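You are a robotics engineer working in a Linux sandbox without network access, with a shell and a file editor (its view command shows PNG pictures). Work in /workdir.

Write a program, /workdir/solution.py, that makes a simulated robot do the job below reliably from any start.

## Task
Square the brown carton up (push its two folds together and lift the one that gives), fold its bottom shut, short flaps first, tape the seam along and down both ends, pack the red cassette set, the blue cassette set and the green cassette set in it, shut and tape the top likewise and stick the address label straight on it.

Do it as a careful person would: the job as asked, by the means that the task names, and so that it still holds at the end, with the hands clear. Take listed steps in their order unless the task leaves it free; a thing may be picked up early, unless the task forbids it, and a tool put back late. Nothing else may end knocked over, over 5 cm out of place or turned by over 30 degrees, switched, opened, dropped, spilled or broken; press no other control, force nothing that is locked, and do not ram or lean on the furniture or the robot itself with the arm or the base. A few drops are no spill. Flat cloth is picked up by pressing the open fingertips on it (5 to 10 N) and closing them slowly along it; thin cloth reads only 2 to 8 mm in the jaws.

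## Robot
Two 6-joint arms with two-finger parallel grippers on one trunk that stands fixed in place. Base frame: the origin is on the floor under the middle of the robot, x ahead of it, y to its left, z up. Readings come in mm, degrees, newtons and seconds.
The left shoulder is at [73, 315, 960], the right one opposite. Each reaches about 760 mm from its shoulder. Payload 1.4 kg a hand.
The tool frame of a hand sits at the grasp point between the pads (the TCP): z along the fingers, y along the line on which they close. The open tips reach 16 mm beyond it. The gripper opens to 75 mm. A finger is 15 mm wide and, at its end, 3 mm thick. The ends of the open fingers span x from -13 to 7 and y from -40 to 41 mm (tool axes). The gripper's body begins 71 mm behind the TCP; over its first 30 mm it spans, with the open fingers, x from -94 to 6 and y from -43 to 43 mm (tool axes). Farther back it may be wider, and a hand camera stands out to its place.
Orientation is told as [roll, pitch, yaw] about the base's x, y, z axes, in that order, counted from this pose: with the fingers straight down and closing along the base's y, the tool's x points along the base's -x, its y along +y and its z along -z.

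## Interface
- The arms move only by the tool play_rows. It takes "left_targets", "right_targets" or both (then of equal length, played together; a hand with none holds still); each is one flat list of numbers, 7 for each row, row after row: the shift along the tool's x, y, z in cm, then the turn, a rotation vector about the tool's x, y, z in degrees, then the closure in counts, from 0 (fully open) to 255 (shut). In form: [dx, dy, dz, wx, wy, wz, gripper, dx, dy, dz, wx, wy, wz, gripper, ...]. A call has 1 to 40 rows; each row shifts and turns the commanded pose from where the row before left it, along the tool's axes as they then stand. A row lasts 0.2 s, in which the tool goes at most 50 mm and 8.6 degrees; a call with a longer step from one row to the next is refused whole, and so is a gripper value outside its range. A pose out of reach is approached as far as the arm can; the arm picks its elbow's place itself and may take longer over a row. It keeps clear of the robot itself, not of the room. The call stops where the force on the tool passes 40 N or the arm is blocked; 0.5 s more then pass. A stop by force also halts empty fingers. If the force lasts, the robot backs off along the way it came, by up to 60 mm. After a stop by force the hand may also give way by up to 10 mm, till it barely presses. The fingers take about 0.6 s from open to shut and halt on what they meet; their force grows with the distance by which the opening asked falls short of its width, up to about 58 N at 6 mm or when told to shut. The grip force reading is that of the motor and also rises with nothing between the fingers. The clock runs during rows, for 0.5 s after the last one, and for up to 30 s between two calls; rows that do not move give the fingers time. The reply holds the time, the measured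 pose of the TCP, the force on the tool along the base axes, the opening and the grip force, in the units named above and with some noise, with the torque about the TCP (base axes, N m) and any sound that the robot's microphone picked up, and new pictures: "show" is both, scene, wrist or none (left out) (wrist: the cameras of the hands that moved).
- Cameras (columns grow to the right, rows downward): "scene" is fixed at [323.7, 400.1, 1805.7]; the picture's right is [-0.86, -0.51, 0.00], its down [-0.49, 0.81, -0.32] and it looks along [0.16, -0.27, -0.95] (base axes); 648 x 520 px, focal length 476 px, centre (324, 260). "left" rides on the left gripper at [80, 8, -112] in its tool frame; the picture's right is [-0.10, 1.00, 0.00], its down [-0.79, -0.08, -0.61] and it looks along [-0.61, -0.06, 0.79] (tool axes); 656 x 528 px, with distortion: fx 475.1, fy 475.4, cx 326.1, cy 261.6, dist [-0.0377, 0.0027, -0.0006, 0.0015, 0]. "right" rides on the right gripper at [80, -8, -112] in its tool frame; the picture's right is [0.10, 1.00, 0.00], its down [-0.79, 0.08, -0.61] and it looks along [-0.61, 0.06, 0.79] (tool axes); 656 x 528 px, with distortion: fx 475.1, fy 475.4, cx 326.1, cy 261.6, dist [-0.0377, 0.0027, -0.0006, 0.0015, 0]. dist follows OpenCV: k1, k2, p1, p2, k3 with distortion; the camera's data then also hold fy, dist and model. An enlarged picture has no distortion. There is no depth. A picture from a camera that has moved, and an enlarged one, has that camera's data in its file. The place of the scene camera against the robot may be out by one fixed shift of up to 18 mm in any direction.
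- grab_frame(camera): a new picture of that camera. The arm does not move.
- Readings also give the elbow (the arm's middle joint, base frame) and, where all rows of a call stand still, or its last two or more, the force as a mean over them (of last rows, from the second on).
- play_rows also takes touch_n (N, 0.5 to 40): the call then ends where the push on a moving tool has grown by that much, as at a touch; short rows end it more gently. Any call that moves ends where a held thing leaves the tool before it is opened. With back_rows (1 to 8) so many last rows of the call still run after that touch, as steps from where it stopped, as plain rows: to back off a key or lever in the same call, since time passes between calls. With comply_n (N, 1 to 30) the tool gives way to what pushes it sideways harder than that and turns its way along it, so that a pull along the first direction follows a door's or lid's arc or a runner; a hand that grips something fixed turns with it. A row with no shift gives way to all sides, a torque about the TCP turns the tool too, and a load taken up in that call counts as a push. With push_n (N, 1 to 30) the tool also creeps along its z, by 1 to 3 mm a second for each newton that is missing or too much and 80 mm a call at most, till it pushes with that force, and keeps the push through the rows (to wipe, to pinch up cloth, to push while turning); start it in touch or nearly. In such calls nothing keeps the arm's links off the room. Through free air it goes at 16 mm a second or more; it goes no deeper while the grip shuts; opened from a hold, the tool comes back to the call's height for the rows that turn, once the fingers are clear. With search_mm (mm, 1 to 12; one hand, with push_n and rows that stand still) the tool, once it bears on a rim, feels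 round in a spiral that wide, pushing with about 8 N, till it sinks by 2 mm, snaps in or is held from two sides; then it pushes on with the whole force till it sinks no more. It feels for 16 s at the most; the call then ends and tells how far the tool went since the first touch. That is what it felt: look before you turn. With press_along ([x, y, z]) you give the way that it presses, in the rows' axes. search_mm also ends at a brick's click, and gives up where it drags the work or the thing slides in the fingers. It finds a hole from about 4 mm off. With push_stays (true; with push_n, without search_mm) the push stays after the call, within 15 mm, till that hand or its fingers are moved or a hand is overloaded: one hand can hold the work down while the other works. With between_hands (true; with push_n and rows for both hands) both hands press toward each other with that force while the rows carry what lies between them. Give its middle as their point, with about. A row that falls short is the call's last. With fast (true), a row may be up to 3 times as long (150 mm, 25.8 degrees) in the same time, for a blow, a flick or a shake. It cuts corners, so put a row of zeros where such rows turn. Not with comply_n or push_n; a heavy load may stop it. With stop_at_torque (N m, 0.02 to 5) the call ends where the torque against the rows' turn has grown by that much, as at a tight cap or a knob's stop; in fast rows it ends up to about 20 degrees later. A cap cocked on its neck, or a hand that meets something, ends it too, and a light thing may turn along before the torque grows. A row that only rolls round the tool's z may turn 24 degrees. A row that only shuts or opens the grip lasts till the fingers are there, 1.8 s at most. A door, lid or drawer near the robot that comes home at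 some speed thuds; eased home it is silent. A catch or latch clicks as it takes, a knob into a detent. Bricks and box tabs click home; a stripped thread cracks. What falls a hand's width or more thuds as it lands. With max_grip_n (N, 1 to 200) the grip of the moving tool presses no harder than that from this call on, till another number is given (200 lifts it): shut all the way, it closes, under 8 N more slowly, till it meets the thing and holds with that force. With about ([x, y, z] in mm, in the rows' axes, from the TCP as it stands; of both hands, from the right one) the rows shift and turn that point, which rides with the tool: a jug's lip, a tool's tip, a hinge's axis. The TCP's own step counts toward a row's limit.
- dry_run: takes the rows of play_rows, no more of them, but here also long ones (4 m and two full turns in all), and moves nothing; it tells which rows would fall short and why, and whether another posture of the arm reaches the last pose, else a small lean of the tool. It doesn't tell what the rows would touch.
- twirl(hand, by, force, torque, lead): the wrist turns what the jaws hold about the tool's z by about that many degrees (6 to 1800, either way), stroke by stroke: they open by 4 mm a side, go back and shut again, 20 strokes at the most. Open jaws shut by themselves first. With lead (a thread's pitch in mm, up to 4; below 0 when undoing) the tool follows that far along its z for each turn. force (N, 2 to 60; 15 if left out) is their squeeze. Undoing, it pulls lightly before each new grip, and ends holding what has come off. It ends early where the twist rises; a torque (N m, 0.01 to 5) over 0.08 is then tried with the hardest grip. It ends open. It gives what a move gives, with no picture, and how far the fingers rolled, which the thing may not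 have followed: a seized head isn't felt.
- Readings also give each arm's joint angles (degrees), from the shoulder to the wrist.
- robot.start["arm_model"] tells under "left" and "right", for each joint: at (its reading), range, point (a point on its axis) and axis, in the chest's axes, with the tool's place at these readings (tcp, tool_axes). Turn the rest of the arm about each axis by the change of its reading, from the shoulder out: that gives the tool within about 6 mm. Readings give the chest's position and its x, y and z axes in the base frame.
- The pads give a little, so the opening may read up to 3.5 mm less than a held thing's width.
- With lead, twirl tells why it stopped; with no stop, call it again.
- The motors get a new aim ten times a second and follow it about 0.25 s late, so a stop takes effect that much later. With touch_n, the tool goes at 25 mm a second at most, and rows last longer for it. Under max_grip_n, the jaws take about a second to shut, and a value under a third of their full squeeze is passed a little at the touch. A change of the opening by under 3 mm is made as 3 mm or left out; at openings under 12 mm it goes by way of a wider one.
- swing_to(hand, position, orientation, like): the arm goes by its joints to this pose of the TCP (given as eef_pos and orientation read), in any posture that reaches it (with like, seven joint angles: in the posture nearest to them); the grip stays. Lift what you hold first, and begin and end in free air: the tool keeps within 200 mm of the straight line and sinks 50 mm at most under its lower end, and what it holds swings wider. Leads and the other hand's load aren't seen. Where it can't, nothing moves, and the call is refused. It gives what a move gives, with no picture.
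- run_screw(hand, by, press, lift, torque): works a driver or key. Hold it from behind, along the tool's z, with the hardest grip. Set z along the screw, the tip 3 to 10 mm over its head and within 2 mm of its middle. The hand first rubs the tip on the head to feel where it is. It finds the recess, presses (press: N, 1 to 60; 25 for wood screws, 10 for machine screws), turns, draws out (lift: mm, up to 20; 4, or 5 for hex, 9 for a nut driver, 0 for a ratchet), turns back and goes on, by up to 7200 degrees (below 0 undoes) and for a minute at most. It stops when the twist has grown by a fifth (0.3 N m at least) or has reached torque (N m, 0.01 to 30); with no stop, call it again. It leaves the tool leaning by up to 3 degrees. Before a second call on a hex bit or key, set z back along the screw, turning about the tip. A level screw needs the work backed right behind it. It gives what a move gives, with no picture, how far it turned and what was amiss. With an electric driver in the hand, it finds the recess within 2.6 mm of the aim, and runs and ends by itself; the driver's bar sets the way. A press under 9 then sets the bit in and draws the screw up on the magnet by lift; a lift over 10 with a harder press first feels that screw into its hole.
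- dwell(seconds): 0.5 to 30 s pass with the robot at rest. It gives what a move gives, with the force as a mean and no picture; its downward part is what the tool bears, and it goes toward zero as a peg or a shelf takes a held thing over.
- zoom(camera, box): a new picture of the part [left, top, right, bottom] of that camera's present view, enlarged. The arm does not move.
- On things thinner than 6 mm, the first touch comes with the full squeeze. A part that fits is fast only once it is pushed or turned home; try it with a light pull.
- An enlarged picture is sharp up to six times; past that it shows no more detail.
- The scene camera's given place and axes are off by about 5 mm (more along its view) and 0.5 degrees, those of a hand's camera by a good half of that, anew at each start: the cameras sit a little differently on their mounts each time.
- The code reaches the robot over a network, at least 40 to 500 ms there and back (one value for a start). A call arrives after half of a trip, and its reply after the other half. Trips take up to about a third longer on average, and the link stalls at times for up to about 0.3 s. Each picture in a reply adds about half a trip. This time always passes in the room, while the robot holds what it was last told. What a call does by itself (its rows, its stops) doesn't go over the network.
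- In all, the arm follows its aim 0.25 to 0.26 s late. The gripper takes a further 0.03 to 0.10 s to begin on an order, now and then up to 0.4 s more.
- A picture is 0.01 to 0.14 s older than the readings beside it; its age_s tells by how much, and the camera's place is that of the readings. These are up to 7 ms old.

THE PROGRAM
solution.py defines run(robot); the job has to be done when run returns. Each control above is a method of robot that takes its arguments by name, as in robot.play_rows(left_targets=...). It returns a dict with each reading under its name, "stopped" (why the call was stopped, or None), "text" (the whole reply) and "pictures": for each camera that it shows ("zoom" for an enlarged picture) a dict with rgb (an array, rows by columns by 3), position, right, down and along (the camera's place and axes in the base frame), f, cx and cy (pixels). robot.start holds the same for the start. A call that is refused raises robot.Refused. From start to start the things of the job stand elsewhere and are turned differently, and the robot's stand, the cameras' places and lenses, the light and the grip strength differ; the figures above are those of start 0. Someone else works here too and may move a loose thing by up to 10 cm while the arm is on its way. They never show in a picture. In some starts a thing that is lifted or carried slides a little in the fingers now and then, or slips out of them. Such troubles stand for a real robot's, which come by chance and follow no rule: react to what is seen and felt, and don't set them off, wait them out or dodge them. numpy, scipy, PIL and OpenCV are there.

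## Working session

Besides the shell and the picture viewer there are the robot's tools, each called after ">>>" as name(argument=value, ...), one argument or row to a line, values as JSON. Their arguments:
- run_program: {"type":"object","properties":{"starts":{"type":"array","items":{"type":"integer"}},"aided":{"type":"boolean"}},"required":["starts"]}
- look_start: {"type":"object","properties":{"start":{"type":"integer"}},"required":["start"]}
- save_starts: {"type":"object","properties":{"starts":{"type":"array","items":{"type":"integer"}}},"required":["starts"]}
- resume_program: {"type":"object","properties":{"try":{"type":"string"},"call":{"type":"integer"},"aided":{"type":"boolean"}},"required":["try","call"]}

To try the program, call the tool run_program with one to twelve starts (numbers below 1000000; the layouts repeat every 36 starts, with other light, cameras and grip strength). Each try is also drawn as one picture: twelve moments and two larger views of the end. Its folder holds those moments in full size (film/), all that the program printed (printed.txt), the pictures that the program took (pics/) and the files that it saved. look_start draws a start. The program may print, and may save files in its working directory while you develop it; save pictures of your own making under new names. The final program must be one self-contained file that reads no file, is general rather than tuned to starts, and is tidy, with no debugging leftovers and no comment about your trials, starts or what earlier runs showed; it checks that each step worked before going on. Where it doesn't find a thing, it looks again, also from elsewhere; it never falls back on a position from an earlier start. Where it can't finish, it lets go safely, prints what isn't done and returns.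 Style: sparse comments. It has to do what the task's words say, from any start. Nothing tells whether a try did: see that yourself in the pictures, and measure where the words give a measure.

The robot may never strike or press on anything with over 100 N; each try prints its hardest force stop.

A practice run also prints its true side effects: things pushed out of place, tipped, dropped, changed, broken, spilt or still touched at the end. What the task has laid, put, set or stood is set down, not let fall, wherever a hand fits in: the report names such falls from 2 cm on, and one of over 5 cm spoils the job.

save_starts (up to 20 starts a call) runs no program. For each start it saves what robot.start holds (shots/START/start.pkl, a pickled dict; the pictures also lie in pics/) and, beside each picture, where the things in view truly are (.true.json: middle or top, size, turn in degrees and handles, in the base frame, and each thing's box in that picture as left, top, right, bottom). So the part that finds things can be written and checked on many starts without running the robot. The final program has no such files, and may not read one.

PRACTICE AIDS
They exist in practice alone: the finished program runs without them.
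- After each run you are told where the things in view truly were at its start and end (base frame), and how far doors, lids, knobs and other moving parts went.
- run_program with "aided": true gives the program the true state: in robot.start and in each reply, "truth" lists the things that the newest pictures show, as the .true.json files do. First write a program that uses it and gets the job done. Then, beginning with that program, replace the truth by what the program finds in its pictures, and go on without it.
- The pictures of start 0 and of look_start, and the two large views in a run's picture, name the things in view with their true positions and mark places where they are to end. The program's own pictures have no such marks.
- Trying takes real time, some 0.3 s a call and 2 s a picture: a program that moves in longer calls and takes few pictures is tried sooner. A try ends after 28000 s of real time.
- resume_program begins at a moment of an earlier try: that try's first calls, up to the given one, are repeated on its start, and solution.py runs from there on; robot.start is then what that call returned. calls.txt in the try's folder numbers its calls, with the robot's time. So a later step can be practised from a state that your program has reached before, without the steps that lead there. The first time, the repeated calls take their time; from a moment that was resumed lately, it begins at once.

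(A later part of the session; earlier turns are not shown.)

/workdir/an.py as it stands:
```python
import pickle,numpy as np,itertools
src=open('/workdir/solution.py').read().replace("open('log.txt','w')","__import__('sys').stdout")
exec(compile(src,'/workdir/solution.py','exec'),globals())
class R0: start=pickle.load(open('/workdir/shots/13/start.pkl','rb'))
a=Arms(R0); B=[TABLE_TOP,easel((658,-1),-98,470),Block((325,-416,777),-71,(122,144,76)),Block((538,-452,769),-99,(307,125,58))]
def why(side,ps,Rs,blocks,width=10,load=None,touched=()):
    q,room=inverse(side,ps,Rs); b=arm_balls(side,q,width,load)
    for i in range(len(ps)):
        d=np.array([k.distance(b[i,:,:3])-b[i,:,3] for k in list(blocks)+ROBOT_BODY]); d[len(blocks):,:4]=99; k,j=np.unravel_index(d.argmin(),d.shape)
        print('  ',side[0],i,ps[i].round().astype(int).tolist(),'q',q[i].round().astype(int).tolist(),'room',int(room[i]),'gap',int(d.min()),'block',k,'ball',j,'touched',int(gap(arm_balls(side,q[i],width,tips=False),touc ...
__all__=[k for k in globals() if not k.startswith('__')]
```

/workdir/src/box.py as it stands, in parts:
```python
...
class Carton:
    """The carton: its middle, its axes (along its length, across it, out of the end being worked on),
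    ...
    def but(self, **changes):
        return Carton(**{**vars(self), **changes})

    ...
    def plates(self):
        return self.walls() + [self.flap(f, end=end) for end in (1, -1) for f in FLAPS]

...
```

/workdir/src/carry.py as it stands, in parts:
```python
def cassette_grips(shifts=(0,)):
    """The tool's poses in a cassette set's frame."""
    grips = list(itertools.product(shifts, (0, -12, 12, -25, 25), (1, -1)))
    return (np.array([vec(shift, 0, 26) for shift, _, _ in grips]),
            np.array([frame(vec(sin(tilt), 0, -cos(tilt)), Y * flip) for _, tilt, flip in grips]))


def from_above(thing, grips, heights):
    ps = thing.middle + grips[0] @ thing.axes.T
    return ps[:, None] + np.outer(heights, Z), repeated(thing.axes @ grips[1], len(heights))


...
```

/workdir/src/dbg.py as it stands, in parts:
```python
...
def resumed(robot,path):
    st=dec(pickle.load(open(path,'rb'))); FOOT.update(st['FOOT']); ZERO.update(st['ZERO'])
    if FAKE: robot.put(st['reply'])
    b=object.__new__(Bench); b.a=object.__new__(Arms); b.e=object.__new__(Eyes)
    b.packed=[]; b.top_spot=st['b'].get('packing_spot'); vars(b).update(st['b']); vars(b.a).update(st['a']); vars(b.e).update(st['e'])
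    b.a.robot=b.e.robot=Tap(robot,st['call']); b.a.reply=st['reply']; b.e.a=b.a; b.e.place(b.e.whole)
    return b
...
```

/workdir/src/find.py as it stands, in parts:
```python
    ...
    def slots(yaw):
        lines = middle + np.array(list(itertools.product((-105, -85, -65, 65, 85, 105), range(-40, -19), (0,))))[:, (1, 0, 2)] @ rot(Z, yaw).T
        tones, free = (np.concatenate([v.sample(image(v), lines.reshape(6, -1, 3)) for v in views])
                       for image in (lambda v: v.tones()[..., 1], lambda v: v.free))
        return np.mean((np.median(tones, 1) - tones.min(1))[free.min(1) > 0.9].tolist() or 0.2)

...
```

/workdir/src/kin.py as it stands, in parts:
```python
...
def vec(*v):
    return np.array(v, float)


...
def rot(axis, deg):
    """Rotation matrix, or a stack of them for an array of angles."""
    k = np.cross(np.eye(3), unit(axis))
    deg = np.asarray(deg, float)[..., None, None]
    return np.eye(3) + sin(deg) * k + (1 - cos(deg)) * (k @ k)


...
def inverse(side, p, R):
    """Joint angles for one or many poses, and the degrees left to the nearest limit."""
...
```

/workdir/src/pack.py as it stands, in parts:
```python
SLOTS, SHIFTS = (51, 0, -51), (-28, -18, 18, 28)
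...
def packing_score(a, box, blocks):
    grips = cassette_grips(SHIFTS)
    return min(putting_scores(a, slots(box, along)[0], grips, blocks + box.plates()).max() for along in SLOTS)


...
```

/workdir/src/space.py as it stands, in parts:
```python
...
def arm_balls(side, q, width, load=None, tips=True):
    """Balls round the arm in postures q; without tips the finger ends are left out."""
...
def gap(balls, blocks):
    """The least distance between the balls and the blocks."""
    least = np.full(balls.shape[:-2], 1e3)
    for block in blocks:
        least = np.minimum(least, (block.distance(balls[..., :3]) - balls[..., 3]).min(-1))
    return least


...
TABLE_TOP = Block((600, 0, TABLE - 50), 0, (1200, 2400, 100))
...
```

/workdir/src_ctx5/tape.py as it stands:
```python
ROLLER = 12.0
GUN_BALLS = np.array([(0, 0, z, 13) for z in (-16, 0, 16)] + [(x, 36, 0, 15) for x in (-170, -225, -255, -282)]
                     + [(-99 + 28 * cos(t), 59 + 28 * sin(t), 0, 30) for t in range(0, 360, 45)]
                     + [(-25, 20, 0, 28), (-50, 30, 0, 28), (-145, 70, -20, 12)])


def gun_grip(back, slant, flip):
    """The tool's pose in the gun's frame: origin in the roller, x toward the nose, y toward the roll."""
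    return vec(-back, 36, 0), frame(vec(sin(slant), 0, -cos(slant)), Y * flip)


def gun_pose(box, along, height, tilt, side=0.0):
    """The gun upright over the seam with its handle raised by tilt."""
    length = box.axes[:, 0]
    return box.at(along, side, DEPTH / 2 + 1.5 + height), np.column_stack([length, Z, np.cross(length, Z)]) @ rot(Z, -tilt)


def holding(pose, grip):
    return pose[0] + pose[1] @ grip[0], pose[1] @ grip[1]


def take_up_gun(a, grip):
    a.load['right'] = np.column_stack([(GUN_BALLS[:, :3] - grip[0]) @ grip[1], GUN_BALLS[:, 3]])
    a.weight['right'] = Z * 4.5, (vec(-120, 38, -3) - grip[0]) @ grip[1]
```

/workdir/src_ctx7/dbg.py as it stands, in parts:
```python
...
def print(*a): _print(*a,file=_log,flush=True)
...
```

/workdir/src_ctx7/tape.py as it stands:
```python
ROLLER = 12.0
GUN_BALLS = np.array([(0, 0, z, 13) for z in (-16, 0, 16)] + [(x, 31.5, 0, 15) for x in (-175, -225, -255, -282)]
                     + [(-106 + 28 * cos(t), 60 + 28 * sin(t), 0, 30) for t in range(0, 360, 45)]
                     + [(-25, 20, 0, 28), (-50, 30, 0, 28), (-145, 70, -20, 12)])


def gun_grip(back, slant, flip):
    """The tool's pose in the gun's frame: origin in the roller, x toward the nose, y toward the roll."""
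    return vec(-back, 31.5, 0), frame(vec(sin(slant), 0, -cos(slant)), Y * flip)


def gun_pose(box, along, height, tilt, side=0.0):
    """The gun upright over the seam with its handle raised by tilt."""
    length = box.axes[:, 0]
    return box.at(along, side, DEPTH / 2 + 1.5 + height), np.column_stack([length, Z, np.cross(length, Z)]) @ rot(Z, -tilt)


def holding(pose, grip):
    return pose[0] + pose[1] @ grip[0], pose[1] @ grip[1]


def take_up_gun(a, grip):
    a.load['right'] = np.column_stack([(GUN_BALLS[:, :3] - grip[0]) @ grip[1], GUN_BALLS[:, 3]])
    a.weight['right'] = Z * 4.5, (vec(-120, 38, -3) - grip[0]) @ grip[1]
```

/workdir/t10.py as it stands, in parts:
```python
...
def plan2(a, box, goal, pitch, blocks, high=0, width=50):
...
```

```bash
cd /workdir && cat src/tape.py
```

```text
ROLLER = vec(141, -51.5, 0)
GUN_BALLS = np.array([(0, 0, z, 13) for z in (-16, 0, 16)] + [(x, 31.5, 0, 15) for x in (-175, -225, -255, -282)]
                     + [(-106 + 28 * cos(t), 60 + 28 * sin(t), 0, 30) for t in range(0, 360, 45)]
                     + [(-25, 20, 0, 28), (-50, 30, 0, 28), (-145, 70, -20, 12)])
# The tool's pose in the gun's frame, which has its origin in the roller, x toward the nose and y toward the roll.
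GUN_GRIP = vec(-178, 31.5, 0), frame(vec(sin(18), 0, -cos(18)), -Y)
GUN_WEIGHT, GUN_MIDDLE = 4.5, vec(-120, 38, -3)
# The roller's way: along the carton, over its top, the handle's tilt, and the push along the carton and up.
DOWN_FAR = [(135, 35, 80, 0, 0), (130, -50, 80, 0, 0)]
UP_FAR = [(116, -50, 80, -5, 0), (116, -36, 80, -5, 1.3), (116, -20, 80, -5, 1.3), (116, -4, 80, -5, 1.3)]
OVER_FAR = [(120, -2, 80, 0, 0), (118, 19, 78, 0, 0), (98, 19, 75, 0, 0), (98, 12, 75, 0, -6), (72, 12, 72, -1.5, -6)]
ALONG = [(x, 12, tilt, -1.5, -6) for x, tilt in ((50, 62), (20, 55), (-10, 50), (-40, 45), (-70, 38), (-97, 35))]
OVER_NEAR = [(-104, 16, 35, 0, 0), (-128, 15, 35, 0, 0), (-128, -17, 32, 0, 0)]
DOWN_NEAR = [(-116, -17, 32, 5, 0), (-116, -32, 32, 5, -1.3), (-116, -46, 32, 5, -1.3)]
CUT = [(-122, -46, 32, 0, 0), (-124, -46, 50, 0, 0), (-140, -25, 50, 0, 0), (-140, 90, 55, 0, 0)]


def gun_pose(box, along, height, tilt):
    """The gun upright over the seam with its handle raised by tilt."""
    length = box.axes[:, 0]
    return box.at(along, 0, DEPTH / 2 + 1.5 + height), np.column_stack([length, Z, np.cross(length, Z)]) @ rot(Z, -tilt)


def holding(pose, grip):
    return pose[0] + pose[1] @ grip[0], pose[1] @ grip[1]


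def gun_load(grip):
    return np.column_stack([(GUN_BALLS[:, :3] - grip[0]) @ grip[1], GUN_BALLS[:, 3]])


def gun_way(box, grip, way):
    return map(np.array, zip(*(holding(gun_pose(box, *k[:3]), grip) for k in way)))


def taping_plan(a, box, blocks):
    ps, Rs = gun_way(box, GUN_GRIP, DOWN_FAR + OVER_FAR[3:] + ALONG[1::2] + OVER_NEAR[2:] + DOWN_NEAR[2:] + CUT[1:])
    return a.score('right', ps[None], Rs[None], 22, blocks, [box.body(False)], False, gun_load(GUN_GRIP))


def gun_on_table(b):
    return vec(*b.gun[:2], TABLE + 29) + rot(Z, b.gun[2]) @ ROLLER, rot(Z, b.gun[2])


def gun_again(b, views):
    """Where the gun lies now, first sought where it lay."""
    others = b.solids('gun')
    pose = best_fit(lambda k: gun_parts(*k)[:1], [b.gun], (4, 4, 2), views, 'red', [*others, gun_parts(*b.gun)[1]], 4, least=0.6)
    return find_gun(views, others) if pose is None else pose


def carry_gun(a, grip):
    a.hold('right', gun_load(grip), GUN_WEIGHT, (GUN_MIDDLE - grip[0]) @ grip[1])


def take_gun(b):
    """Lifts the gun by its handle; returns the tool's pose in the gun's frame."""
    a = b.a
    for _ in range(5):
        old, (p, R) = b.gun, holding(gun_on_table(b), GUN_GRIP)
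        a.closure['right'] = counts(60)
        a.reach('right', p + Z * 75, R, b.blocks())
        pose = gun_again(b, [b.e.hand('right'), b.e.scene(p, 450)])
        note('gun', old, pose)
        b.set_gun(b.search('tape gun', lambda views: gun_again(b, views), p, ['right']) if pose is None else pose)
        if pose is None or norm(b.gun - old) > 12:
            continue
        p, R = holding(gun_on_table(b), GUN_GRIP)
        a.move('right', p + Z * 45, R)
        a.move('right', p, speed=12)
        a.settle('right', p, np.zeros(3), 1.5)
        if 17 < a.grip('right', 0, max_grip_n=200) < 28:
            grip = GUN_GRIP
            carry_gun(a, grip)
            del b.things['gun']
            a.play({'right': glide((p, R), (p + Z * 30, R), 8) + glide((p + Z * 30, R), (p + Z * 60, R), 15)})
            return grip
        a.grip('right', 60)
        a.move('right', p + Z * 75, R)
    raise Trouble('the tape gun could not be gripped')


def put_gun_back(b, grip):
    a, (p, R) = b.a, holding(gun_on_table(b), grip)
    a.reach('right', p + Z * 50, R, b.blocks())
    a.move('right', p + Z * 8, speed=12)
    a.shift('right', -Z * 6, speed=3)
    a.hold('right', None)
    a.play({'right': [(p - Z, R)] * 2})
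    a.grip('right', 56)
    a.shift('right', Z * 80)
    b.set_gun(b.gun)


class Roller:
    """Leads the gun's roller over the carton; slip is where it truly is less where it reads, in the carton's axes."""

    def __init__(self, b, grip):
        self.b, self.grip, self.slip, self.at = b, grip, np.zeros(3), -grip[0] @ grip[1]

    def pose(self, along, height, tilt, push, lift):
        box = self.b.box
        p, R = holding(gun_pose(box, along, height, tilt), self.grip)
        return braced('right', p - box.axes @ self.slip, R, box.axes[:, 0] * push + Z * lift, self.at)

    def miss(self, along, height, *_):
        """What the roller lacks of that place, in the carton's axes."""
        box = self.b.box
        return (gun_pose(box, along, height, 0)[0] - self.b.a.point('right', self.at)) @ box.axes - self.slip

    def follow(self, way):
        """Returns how many lengths of tape were heard to come off the roll."""
        a, stops = self.b.a, [self.b.a.aim['right']] + [self.pose(*k) for k in way]
        if a.play({'right': [pose for ends in zip(stops, stops[1:]) for pose in glide(*ends, 8, 4, self.at)]}):
            raise Blocked('the tape gun is held up')
        gspy(self.b, self.grip, way[-1]); note('      slip', self.slip, 'miss', self.miss(*way[-1]), a.heard)
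        return a.heard.count('rip')

    def press(self, place, axis):
        """Presses on a face, which shows where the roller is along that axis."""
        rips = self.follow([place])
        self.slip[axis] += np.clip(self.miss(*place)[axis], -14, 14)
        return rips + self.follow([place])

    def line_up(self, place):
        """Lines the roller up with the seam, by the camera of the hand that holds the flaps."""
        b, sides = self.b, np.arange(-60, 60.1, 0.5)
        view, box = b.e.hand('left'), b.box
        turns, spans = np.arange(-8, 8.1, 0.5), np.arange(-20, 96, 2.0)
        lines = box.at(0, 0, DEPTH / 2 + 1.5) + (rot(Z, turns) @ box.axes[:, 0])[:, None] * spans[:, None]
        strips = lines[:, None] + np.outer(sides, box.axes[:, 1])[:, None]
        light, free = (vec(*(view.sample(image, strip) for strip in strips)) for image in (view.tones()[..., 1], view.free))
        dips = ((ndimage.median_filter(light, (1, 31, 1)) - light) * ndimage.minimum_filter1d(free, 15, 1)).mean(-1)
        turn, side = np.unravel_index(np.argmax(ndimage.uniform_filter1d(dips, 5)), dips.shape)
        note('seam', turns[turn], sides[side], dips.max())
        if dips.max() > 0.12:
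            b.set_box(box.but(middle=box.at(0, sides[side], 0), axes=rot(Z, turns[turn]) @ box.axes))
        box, roller = b.box, b.a.point('right', self.at)
        lines = (roller - box.axes[:, 0] * 12 + np.outer(np.arange(-4, 16), Z))[:, None] + np.outer(sides, box.axes[:, 1])
        tape = view.sample(view.mask('tape'), lines).mean(0)
        match = np.convolve(tape, np.r_[[-1] * 16, [1] * 100, [-1] * 16] / 100, 'same')
        note('roller', sides[np.argmax(match)], match.max())
        if match.max() > 0.4:
            self.slip[1] = sides[np.argmax(match)]

    def tape_wall(self, clear, way):
        """Rolls over a wall; if no tape comes, again a little to either side."""
        for side in (0, 7, -14):
            self.slip[1] += side
            self.follow(clear)
            if self.press(way[0], 0) + self.follow(way[1:]):
                return True
            self.follow([(clear[-1][0], *way[-1][1:3], 0, 0)])
            clear = clear[-1:]
        self.slip[1] += 7
        return False


def hold_shut(b):
    """Presses both long flaps down with the open left hand; returns whether they lie flat."""
    a, box = b.a, b.box
    length, across = box.axes.T[:2]
    side = 0.5 * FLAP * (sin(box.folds[3]) - sin(box.folds[2]))
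    heights, widths = vec(135, 105, 90, 75, 64, 56, 51, 50), vec(75, 75, 75, 70, 62, 54, 48, 48)
    tips = np.array([box.at(-20, side * share, h) for share, h in zip(np.clip((heights - 60) / 45, 0, 1), heights)])
    leans = np.array([frame(length * sin(t) - Z * cos(t), across) for t in (35, 45)])
    score, _, axes = best_path(tip_plan(a, 'left', tips, leans, b.blocks('carton'), [box.body(False)], 75, other=True))
    note('hold', score, axes[0].T @ box.axes)
    path = tip_path('left', tips, np.outer((0, 0, 3, 7, 10, 11, 12, 12), -Z), axes)
    a.closure['left'] = 0
    a.travel('left', *path[0], parts(b))
    if b.box_moved(['left']):
        return False
    a.play({'left': [(*pose, counts(width)) for pose, width in zip(path, widths) for _ in range(2)]})
    spy(b, 'held')
    note('tips', (a.point('left') - box.middle) @ box.axes)
    b.set_box(box.but(folds=(90, 90, 90, 90)))
    return a.point('left')[2] < box.middle[2] + DEPTH / 2 + 12


def pressing_plan(a, box, blocks, grip=GUN_GRIP):
    """The shut left hand bears on the top beside the seam, clear of the gun's way."""
    way = OVER_FAR[-1:] + ALONG[::2] + ALONG[-1:] + DOWN_NEAR[-1:] + CUT[1::2]
    right = arm_balls('right', inverse('right', *gun_way(box, grip, way))[0], 22, gun_load(grip))
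    leans = hands(bearing(-box.axes[:, 1]) + vec(0, 15, 30, 45, 60), (25, 40, 55), range(-180, 1, 45))
    options = []
    for along in (-20, 20):
        score, ps, Rs = tip_plan(a, 'left', np.array([box.at(along, 57, h) for h in (95, 50)]), leans, blocks, [box.body(False)])
        apart = gap_between(arm_balls('left', inverse('left', ps[:, 1:], Rs[:, 1:])[0], 0), right).min(-1)
        options.append(best_path((np.minimum(np.minimum(score, apart / 2 - 2), 9) - 2 * Rs[:, 0, 2, 2] - 1, ps, Rs)))
    return max(options, key=lambda option: option[0])


def press_top(b, grip):
    a = b.a
    score, ps, Rs = pressing_plan(a, b.box, b.blocks('carton'), grip)
    note('press', score, (ps[1] - b.box.middle) @ b.box.axes, Rs[0].T @ b.box.axes)
    a.closure['left'] = 255
    a.travel('left', ps[0], Rs[0], b.blocks())
    a.move('left', ps[1] + Z * 8, speed=12)
    a.move('left', *braced('left', ps[1], Rs[1], -Z * 13), speed=4)


def lay_strip(b, grip):
    """Lays one strip up the far wall, along the seam and down the near wall; returns whether all of it was heard."""
    a, roller = b.a, Roller(b, grip)
    a.reach('right', *roller.pose(*DOWN_FAR[0]), parts(b))
    a.level('right')
    if not hold_shut(b):
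        return False
    roller.line_up(DOWN_FAR[0])
    if not roller.tape_wall(DOWN_FAR, UP_FAR):
        roller.follow(DOWN_FAR[::-1])
        return False
    roller.follow(OVER_FAR[:3])
    rips = roller.press(OVER_FAR[3], 2) + roller.follow(OVER_FAR[4:])
    lift_off(a, 'left', b.box)
    press_top(b, grip)
    spy(b, 'pressed')
    rips += roller.follow(ALONG[:-1])
    roller.slip[2] += np.clip(roller.miss(*ALONG[-2])[2], -10, 10)
    edge = ALONG[-1][0] + roller.miss(*ALONG[-2])[0]
    rips += roller.follow([(edge, *ALONG[-1][1:])])
    roller.slip[0] -= 9
    whole = roller.tape_wall(OVER_NEAR, DOWN_NEAR)
    roller.follow(CUT)
    return whole and rips >= 6


def lift_off(a, side, box):
    """Takes a hand that presses on the carton's top off it."""
    p, R = a.pose(side)
    if p[2] < box.middle[2] + DEPTH / 2 + 45:
        a.move(side, p + Z * 3, R, speed=5)
        a.shift(side, Z * 45 - R[:, 2] * 25)


def near_end_bare(b):
    """Whether the left camera sees bare card where the strip should end."""
    box = b.box
    length, across = box.axes.T[:2]
    points = box.at(-LENGTH / 2 - 3.5, 0, DEPTH / 2) - np.outer((12, 20, 28), Z)
    view = b.e.look('left', points[1], b.blocks(), bearing(length), 40, 330)
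    rows = points[:, None] + np.outer((-50, -42, -34, -12, 0, 12, 34, 42, 50), across)
    step = vec(-0.5, 1, -0.5) @ view.sample(view.tones(), rows).reshape(3, 3, 3, 3).mean((0, 2))
    note('near end', norm(step - step.mean()) * 100, unit(points[1] - view.p) @ length * 100)
    return view.sample(view.free, rows).min() > 0.9 and unit(points[1] - view.p) @ length > 0.5 and norm(step - step.mean()) < 0.05


def tape(b):
    """Tapes the upper end's seam and puts the gun back."""
    a, blocks = b.a, b.blocks('carton')
    for _ in range(4):
        whole = False
        if min(taping_plan(a, b.box, blocks)[0], pressing_plan(a, b.box, blocks)[0]) < 3:
            bring_box(b, b.spot)
        try:
            grip = take_gun(b)
            try:
                whole = lay_strip(b, grip)
            except Blocked:
                a.shift('right', Z * 110)
            note('strip', whole)
            lift_off(a, 'left', b.box)
            a.park('left', b.blocks())
            put_gun_back(b, grip)
        except Slipped:
            a.hold('right', None)
            a.shift('right', Z * 60)
            lift_off(a, 'left', b.box)
            b.set_gun(b.search('tape gun', lambda views: gun_again(b, views), gun_on_table(b)[0]))
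        b.see_box((8, 5, 1, 0.1 if whole else 10), [] if whole else [b.box.but(folds=(85, 85, 45, 45))])
        if whole and (FAKE or not near_end_bare(b)):
            return
    raise Trouble('the seam does not get taped')
```

```bash
cd /workdir && cat > t11.py <<'E'
from an import *
b=resumed(R0,'runs/068_start13/ck_7.pkl'); a=b.a
BL=[TABLE_TOP]
for yaw in (-60,-45,-30,-15):
  print('yaw',yaw,' (tape,straddle,press,first|pack)')
  for x in (380,420,460,500,540):
    row=[]
    for y in (-120,-60,0,60,120):
        box=Carton((x,y,790),yaw,under=[90]*4)
        s=[p(a,box,BL)[0] for p in (taping_plan,straddle_plan,pressing_plan,first_plan)]+[packing_score(a,box,BL)]
        row.append('%3d%4d%4d%4d|%3d'%tuple(np.clip(s,-99,99)))
    print(x,'  ;'.join(row))
E
OMP_NUM_THREADS=1 python3 t11.py
```

```text
yaw -60  (tape,straddle,press,first|pack)
380 -19   8   6   0|-42  ;-19   8  -2 -11|-17  ;-19   8 -18 -26| -1  ;-19   8 -25 -39|  1  ;-24   8 -26 -31|  3
420   2   8   3  -5|-50  ;  2   8  -5  -7|-26  ;  2   8 -22 -19| -8  ;  2   8 -33 -28|  0  ;-24   8 -31 -24|  3
460  15   8  -5   0|-59  ; 15   8  -6  -2|-35  ; 15   8 -22 -11|-12  ;  2   8 -30 -19| -6  ;-25  -1 -33 -14|  0
500  15   8  -3   2|-69  ; 15   8  -3  -2|-45  ; 15   8 -22  -4|-22  ; -1   5 -33 -10| -5  ;-28 -14 -31  -8|  0
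540  15   8 -13   5|-78  ; 15   8 -13   1|-55  ; 15   7 -27   0|-33  ; -6  -9 -32  -2|-13  ;-32 -28 -29  -5| -1
yaw -45  (tape,straddle,press,first|pack)
380 -25  -3   9   0|-41  ;-28  -3   9   0|-24  ;-20  -3   0 -12|-15  ;-21  -3 -13 -30|  0  ;-21  -3 -24 -54|  3
420 -13   8   9   0|-56  ;-13   8   9   0|-39  ;-13   8   1  -9|-17  ;-13   8 -11 -23| -2  ;-13   8 -23 -40|  0
460  15   8   9   1|-71  ; 15   8   9  -5|-50  ; 13   8   4  -5|-28  ; 12   8  -7 -16|-10  ; 12   0 -25 -28| -3
500  15   8   9   5|-84  ; 15   8   6   0|-62  ; 15   8   2   0|-41  ; 15   5  -6  -9|-21  ; 10 -13 -19 -17| -6
540  15   8   9   5|-95  ; 15   8   5   2|-74  ; 15   6  -6  -3|-54  ; 15  -9  -6  -3|-34  ;  5 -27 -20  -8|-15
yaw -30  (tape,straddle,press,first|pack)
380 -19 -16   9   0|-24  ;-44 -16   9 -11|-10  ;-40 -16   9 -10| -3  ;-37 -16   9  -5|  0  ;-30 -16  -8 -26|  1
420 -15  -6   9   0|-40  ;-15  -6   9   0|-26  ;-18  -6   9  -8|-13  ;-18  -6   9  -6|-14  ;-15  -6  -5 -23|  0
460  -2   8   9  -2|-56  ; -2   8   9  -3|-42  ; -2   8   9  -5|-29  ; -2   8   9  -3|-19  ; -2   0  -6 -17|-13
500   8   8   9   5|-72  ; 15   8   9   5|-58  ; 15   8   9  -1|-46  ; 15   3   9   0|-35  ; 15 -14   0 -10|-18
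540   9   8   9   5|-88  ; 15   8   9   5|-75  ; 15   3   9   1|-64  ; 10 -11   9  -5|-49  ;  0 -29   2  -3|-33
yaw -15  (tape,straddle,press,first|pack)
380  -8 -25   9 -24| -3  ;-26 -25   9 -24| -6  ;-27 -25   9  -7|  0  ;-42 -25   9  -2|  1  ;-42 -25   9 -18|  3
420 -10 -11   9  -5|-18  ; -5 -11   9  -5| -6  ;-11 -11   9  -6|  0  ;-12 -11   9  -7| -3  ;-18 -11   9 -19|  0
460  -9   1   9  -3|-34  ; -4   1   9  -3|-22  ; -4   1   9  -5|-13  ; -4   1   9  -1| -9  ; -4  -3   9   0|-12
500  -5   8   9   5|-51  ;  2   8   9   5|-39  ;  9   4   9   5|-31  ;  2  -5   9   0|-24  ; -6 -18   9  -5|-18
540  -9  -4   9   5|-68  ; -6  -7   9   5|-57  ; -8 -13   9   5|-49  ;-14 -23   9   2|-41  ;-23 -35   9  -4|-36
```

```bash
cd /workdir && cat > t12.py <<'E'
from t10 import *
BL=[TABLE_TOP]
top=(490,-80,-35)
for yaw in (0,15,30):
  print('yaw',yaw,' pack, turn2-, turn2+, to top')
  for x in (420,450,480,510):
    row=[]
    for y in (-20,20,60,100):
        box=Carton((x,y,790),yaw,under=[90]*4)
        pk=packing_score(a,box,BL)
        if pk<-6: row.append('%3d            '%pk); continue
        flaps=Carton((480,0,859),rot(Y,180),90,(0,0,0,0),(90,)*4)
        t=[]
        for pitch in (-90,90):
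            e=flaps.but(middle=vec(480,0,844),axes=rot(Y,pitch)@flaps.axes)
            t.append(plan2(a,e,(x,y,yaw),pitch,BL,25)[0])
        row.append('%3d%4d%4d%4d'%tuple(np.clip([pk,*t,plan2(a,box,top,0,BL,25)[0]],-99,99)))
    print(x,'  ;'.join(row))
E
OMP_NUM_THREADS=1 python3 t12.py
```

```text
yaw 0  pack, turn2-, turn2+, to top
420   0   0   6  -8  ;  0   0   5  -8  ;  0  -3   2  -6  ;  0  -3   0   0
450  -2   3   6  -3  ; -4   3   4  -2  ; -5   0   2   0  ;  0   0   0   2
480  -3   7   2   2  ; -4   7   2   2  ; -1   6   0   2  ; -6            
510 -16              ;-12              ; -9              ; -8            
yaw 15  pack, turn2-, turn2+, to top
420   0 -16  -2 -12  ;  0 -13  -2 -21  ;  3  -9  -2 -21  ;  3   0   2 -20
450  -1 -12 -11 -13  ;  0 -10  -2 -16  ;  0  -4  -2 -16  ;  0   0  -1 -12
480 -12              ; -5  -6 -12 -11  ; -1  -3  -2  -9  ;  0   0  -2  -8
510 -11              ; -6              ; -1   0 -14  -6  ; -1   4  -6  -4
yaw 30  pack, turn2-, turn2+, to top
420   0 -40 -34 -16  ;  3 -35 -28 -14  ;  3 -35 -23 -15  ;  3 -31 -21 -29
450   0 -41 -36 -13  ;  0 -39 -36 -11  ;  0 -37 -35 -12  ;  3 -29 -31 -23
480  -1 -55 -44 -11  ;  0 -52 -42  -9  ;  0 -48 -38  -8  ;  0 -47 -33 -17
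510 -13              ; -6              ;  0 -58 -46  -8  ;  0 -49 -43 -11
```

```bash
cd /workdir && cat > t12.py <<'E'
from t10 import *
BL=[TABLE_TOP]
def pk(box,hover):
    grips=cassette_grips(SHIFTS); out=[]
    for along in SLOTS:
        goal=slots(box,along)[0]
        ps,Rs=from_above(goal,grips,(0,25,50,85,100,178))
        ps[:,4:]+=box.axes[:,0]*(min(along,hover)-along)
        q,room=inverse('left',ps,Rs); balls=arm_balls('left',q,46)
        out.append(np.minimum(room.min(-1),gap(balls,BL+box.plates()).min(-1)*2).max())
    return min(out)
for top in ((490,-80,-35),(460,-120,-45),(500,-60,-25)):
  for p in ((450,20,0),(480,0,0),(450,60,0),(420,100,0)):
    box=Carton((*p[:2],790),p[2],under=[90]*4)
    print(top,p,*plan2(a,box,top,0,BL,25)[:2],round(plan2(a,box,top,0,BL,35,30)[0]))
for yaw in (0,10):
  for x in (420,450,480):
    print(yaw,x,' ;'.join('%3d%4d%4d'%tuple(pk(Carton((x,y,790),yaw,under=[90]*4),h) for h in (51,0,-45)) for y in (-20,20,60,100)))
E
OMP_NUM_THREADS=1 python3 t12.py | sed 's/np.float64//g; s/\([0-9]\.[0-9]\)[0-9]*/\1/g'
```

```text
(490, -80, -35) (450, 20, 0) -2.4 {'l': ((-2.4), 55, 75, -1), 'r': ((2.7), 78, -30, -1)} -1
(490, -80, -35) (480, 0, 0) 2.7 {'l': ((3.6), 55, 75, -1), 'r': ((2.7), 78, -30, -1)} 5
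(490, -80, -35) (450, 60, 0) 0.4 {'l': ((0.4), 55, 75, -1), 'r': ((2.7), 78, -30, -1)} 2
(490, -80, -35) (420, 100, 0) 0.3 {'l': ((0.3), 55, 75, -1), 'r': ((2.7), 78, -30, -1)} 2
(460, -120, -45) (450, 20, 0) -4.8 {'l': ((-2.4), 55, 75, -1), 'r': ((-4.9), 78, -30, -1)} -2
(460, -120, -45) (480, 0, 0) -4.8 {'l': ((3.5), 55, 75, -1), 'r': ((-4.9), 78, -30, -1)} -2
(460, -120, -45) (450, 60, 0) -4.8 {'l': ((0.4), 55, 75, -1), 'r': ((-4.9), 78, -30, -1)} -2
(460, -120, -45) (420, 100, 0) -4.8 {'l': ((0.3), 55, 75, -1), 'r': ((-4.9), 78, -30, -1)} -2
(500, -60, -25) (450, 20, 0) 2.7 {'l': ((9.0), 65, 60, -1), 'r': ((2.7), 78, 30, -1)} 7
(500, -60, -25) (480, 0, 0) 2.7 {'l': ((9.0), 65, 60, -1), 'r': ((2.7), 78, -30, -1)} 7
(500, -60, -25) (450, 60, 0) 2.7 {'l': ((9.0), 65, 60, -1), 'r': ((2.7), 78, 30, -1)} 9
(500, -60, -25) (420, 100, 0) 2.7 {'l': ((11.2), 65, 75, -1), 'r': ((2.7), 78, -30, -1)} 10
0 420  -2   0   3 ;  0   5   8 ;  0   9   9 ;  0   8   8
0 450 -13   0   0 ; -5   0   1 ; -5   2   8 ;  0   6   8
0 480 -16  -6  -6 ;-16   0   0 ;-12   0   0 ; -8   0   3
10 420   0   0   7 ;  0   8   8 ;  1   8   8 ;  5   8   8
10 450  -5   0   0 ;  0   0   5 ;  0   6   8 ;  0   8   8
10 480 -16   0   0 ; -9   0   0 ; -4   0   1 ; -3   1   7
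```

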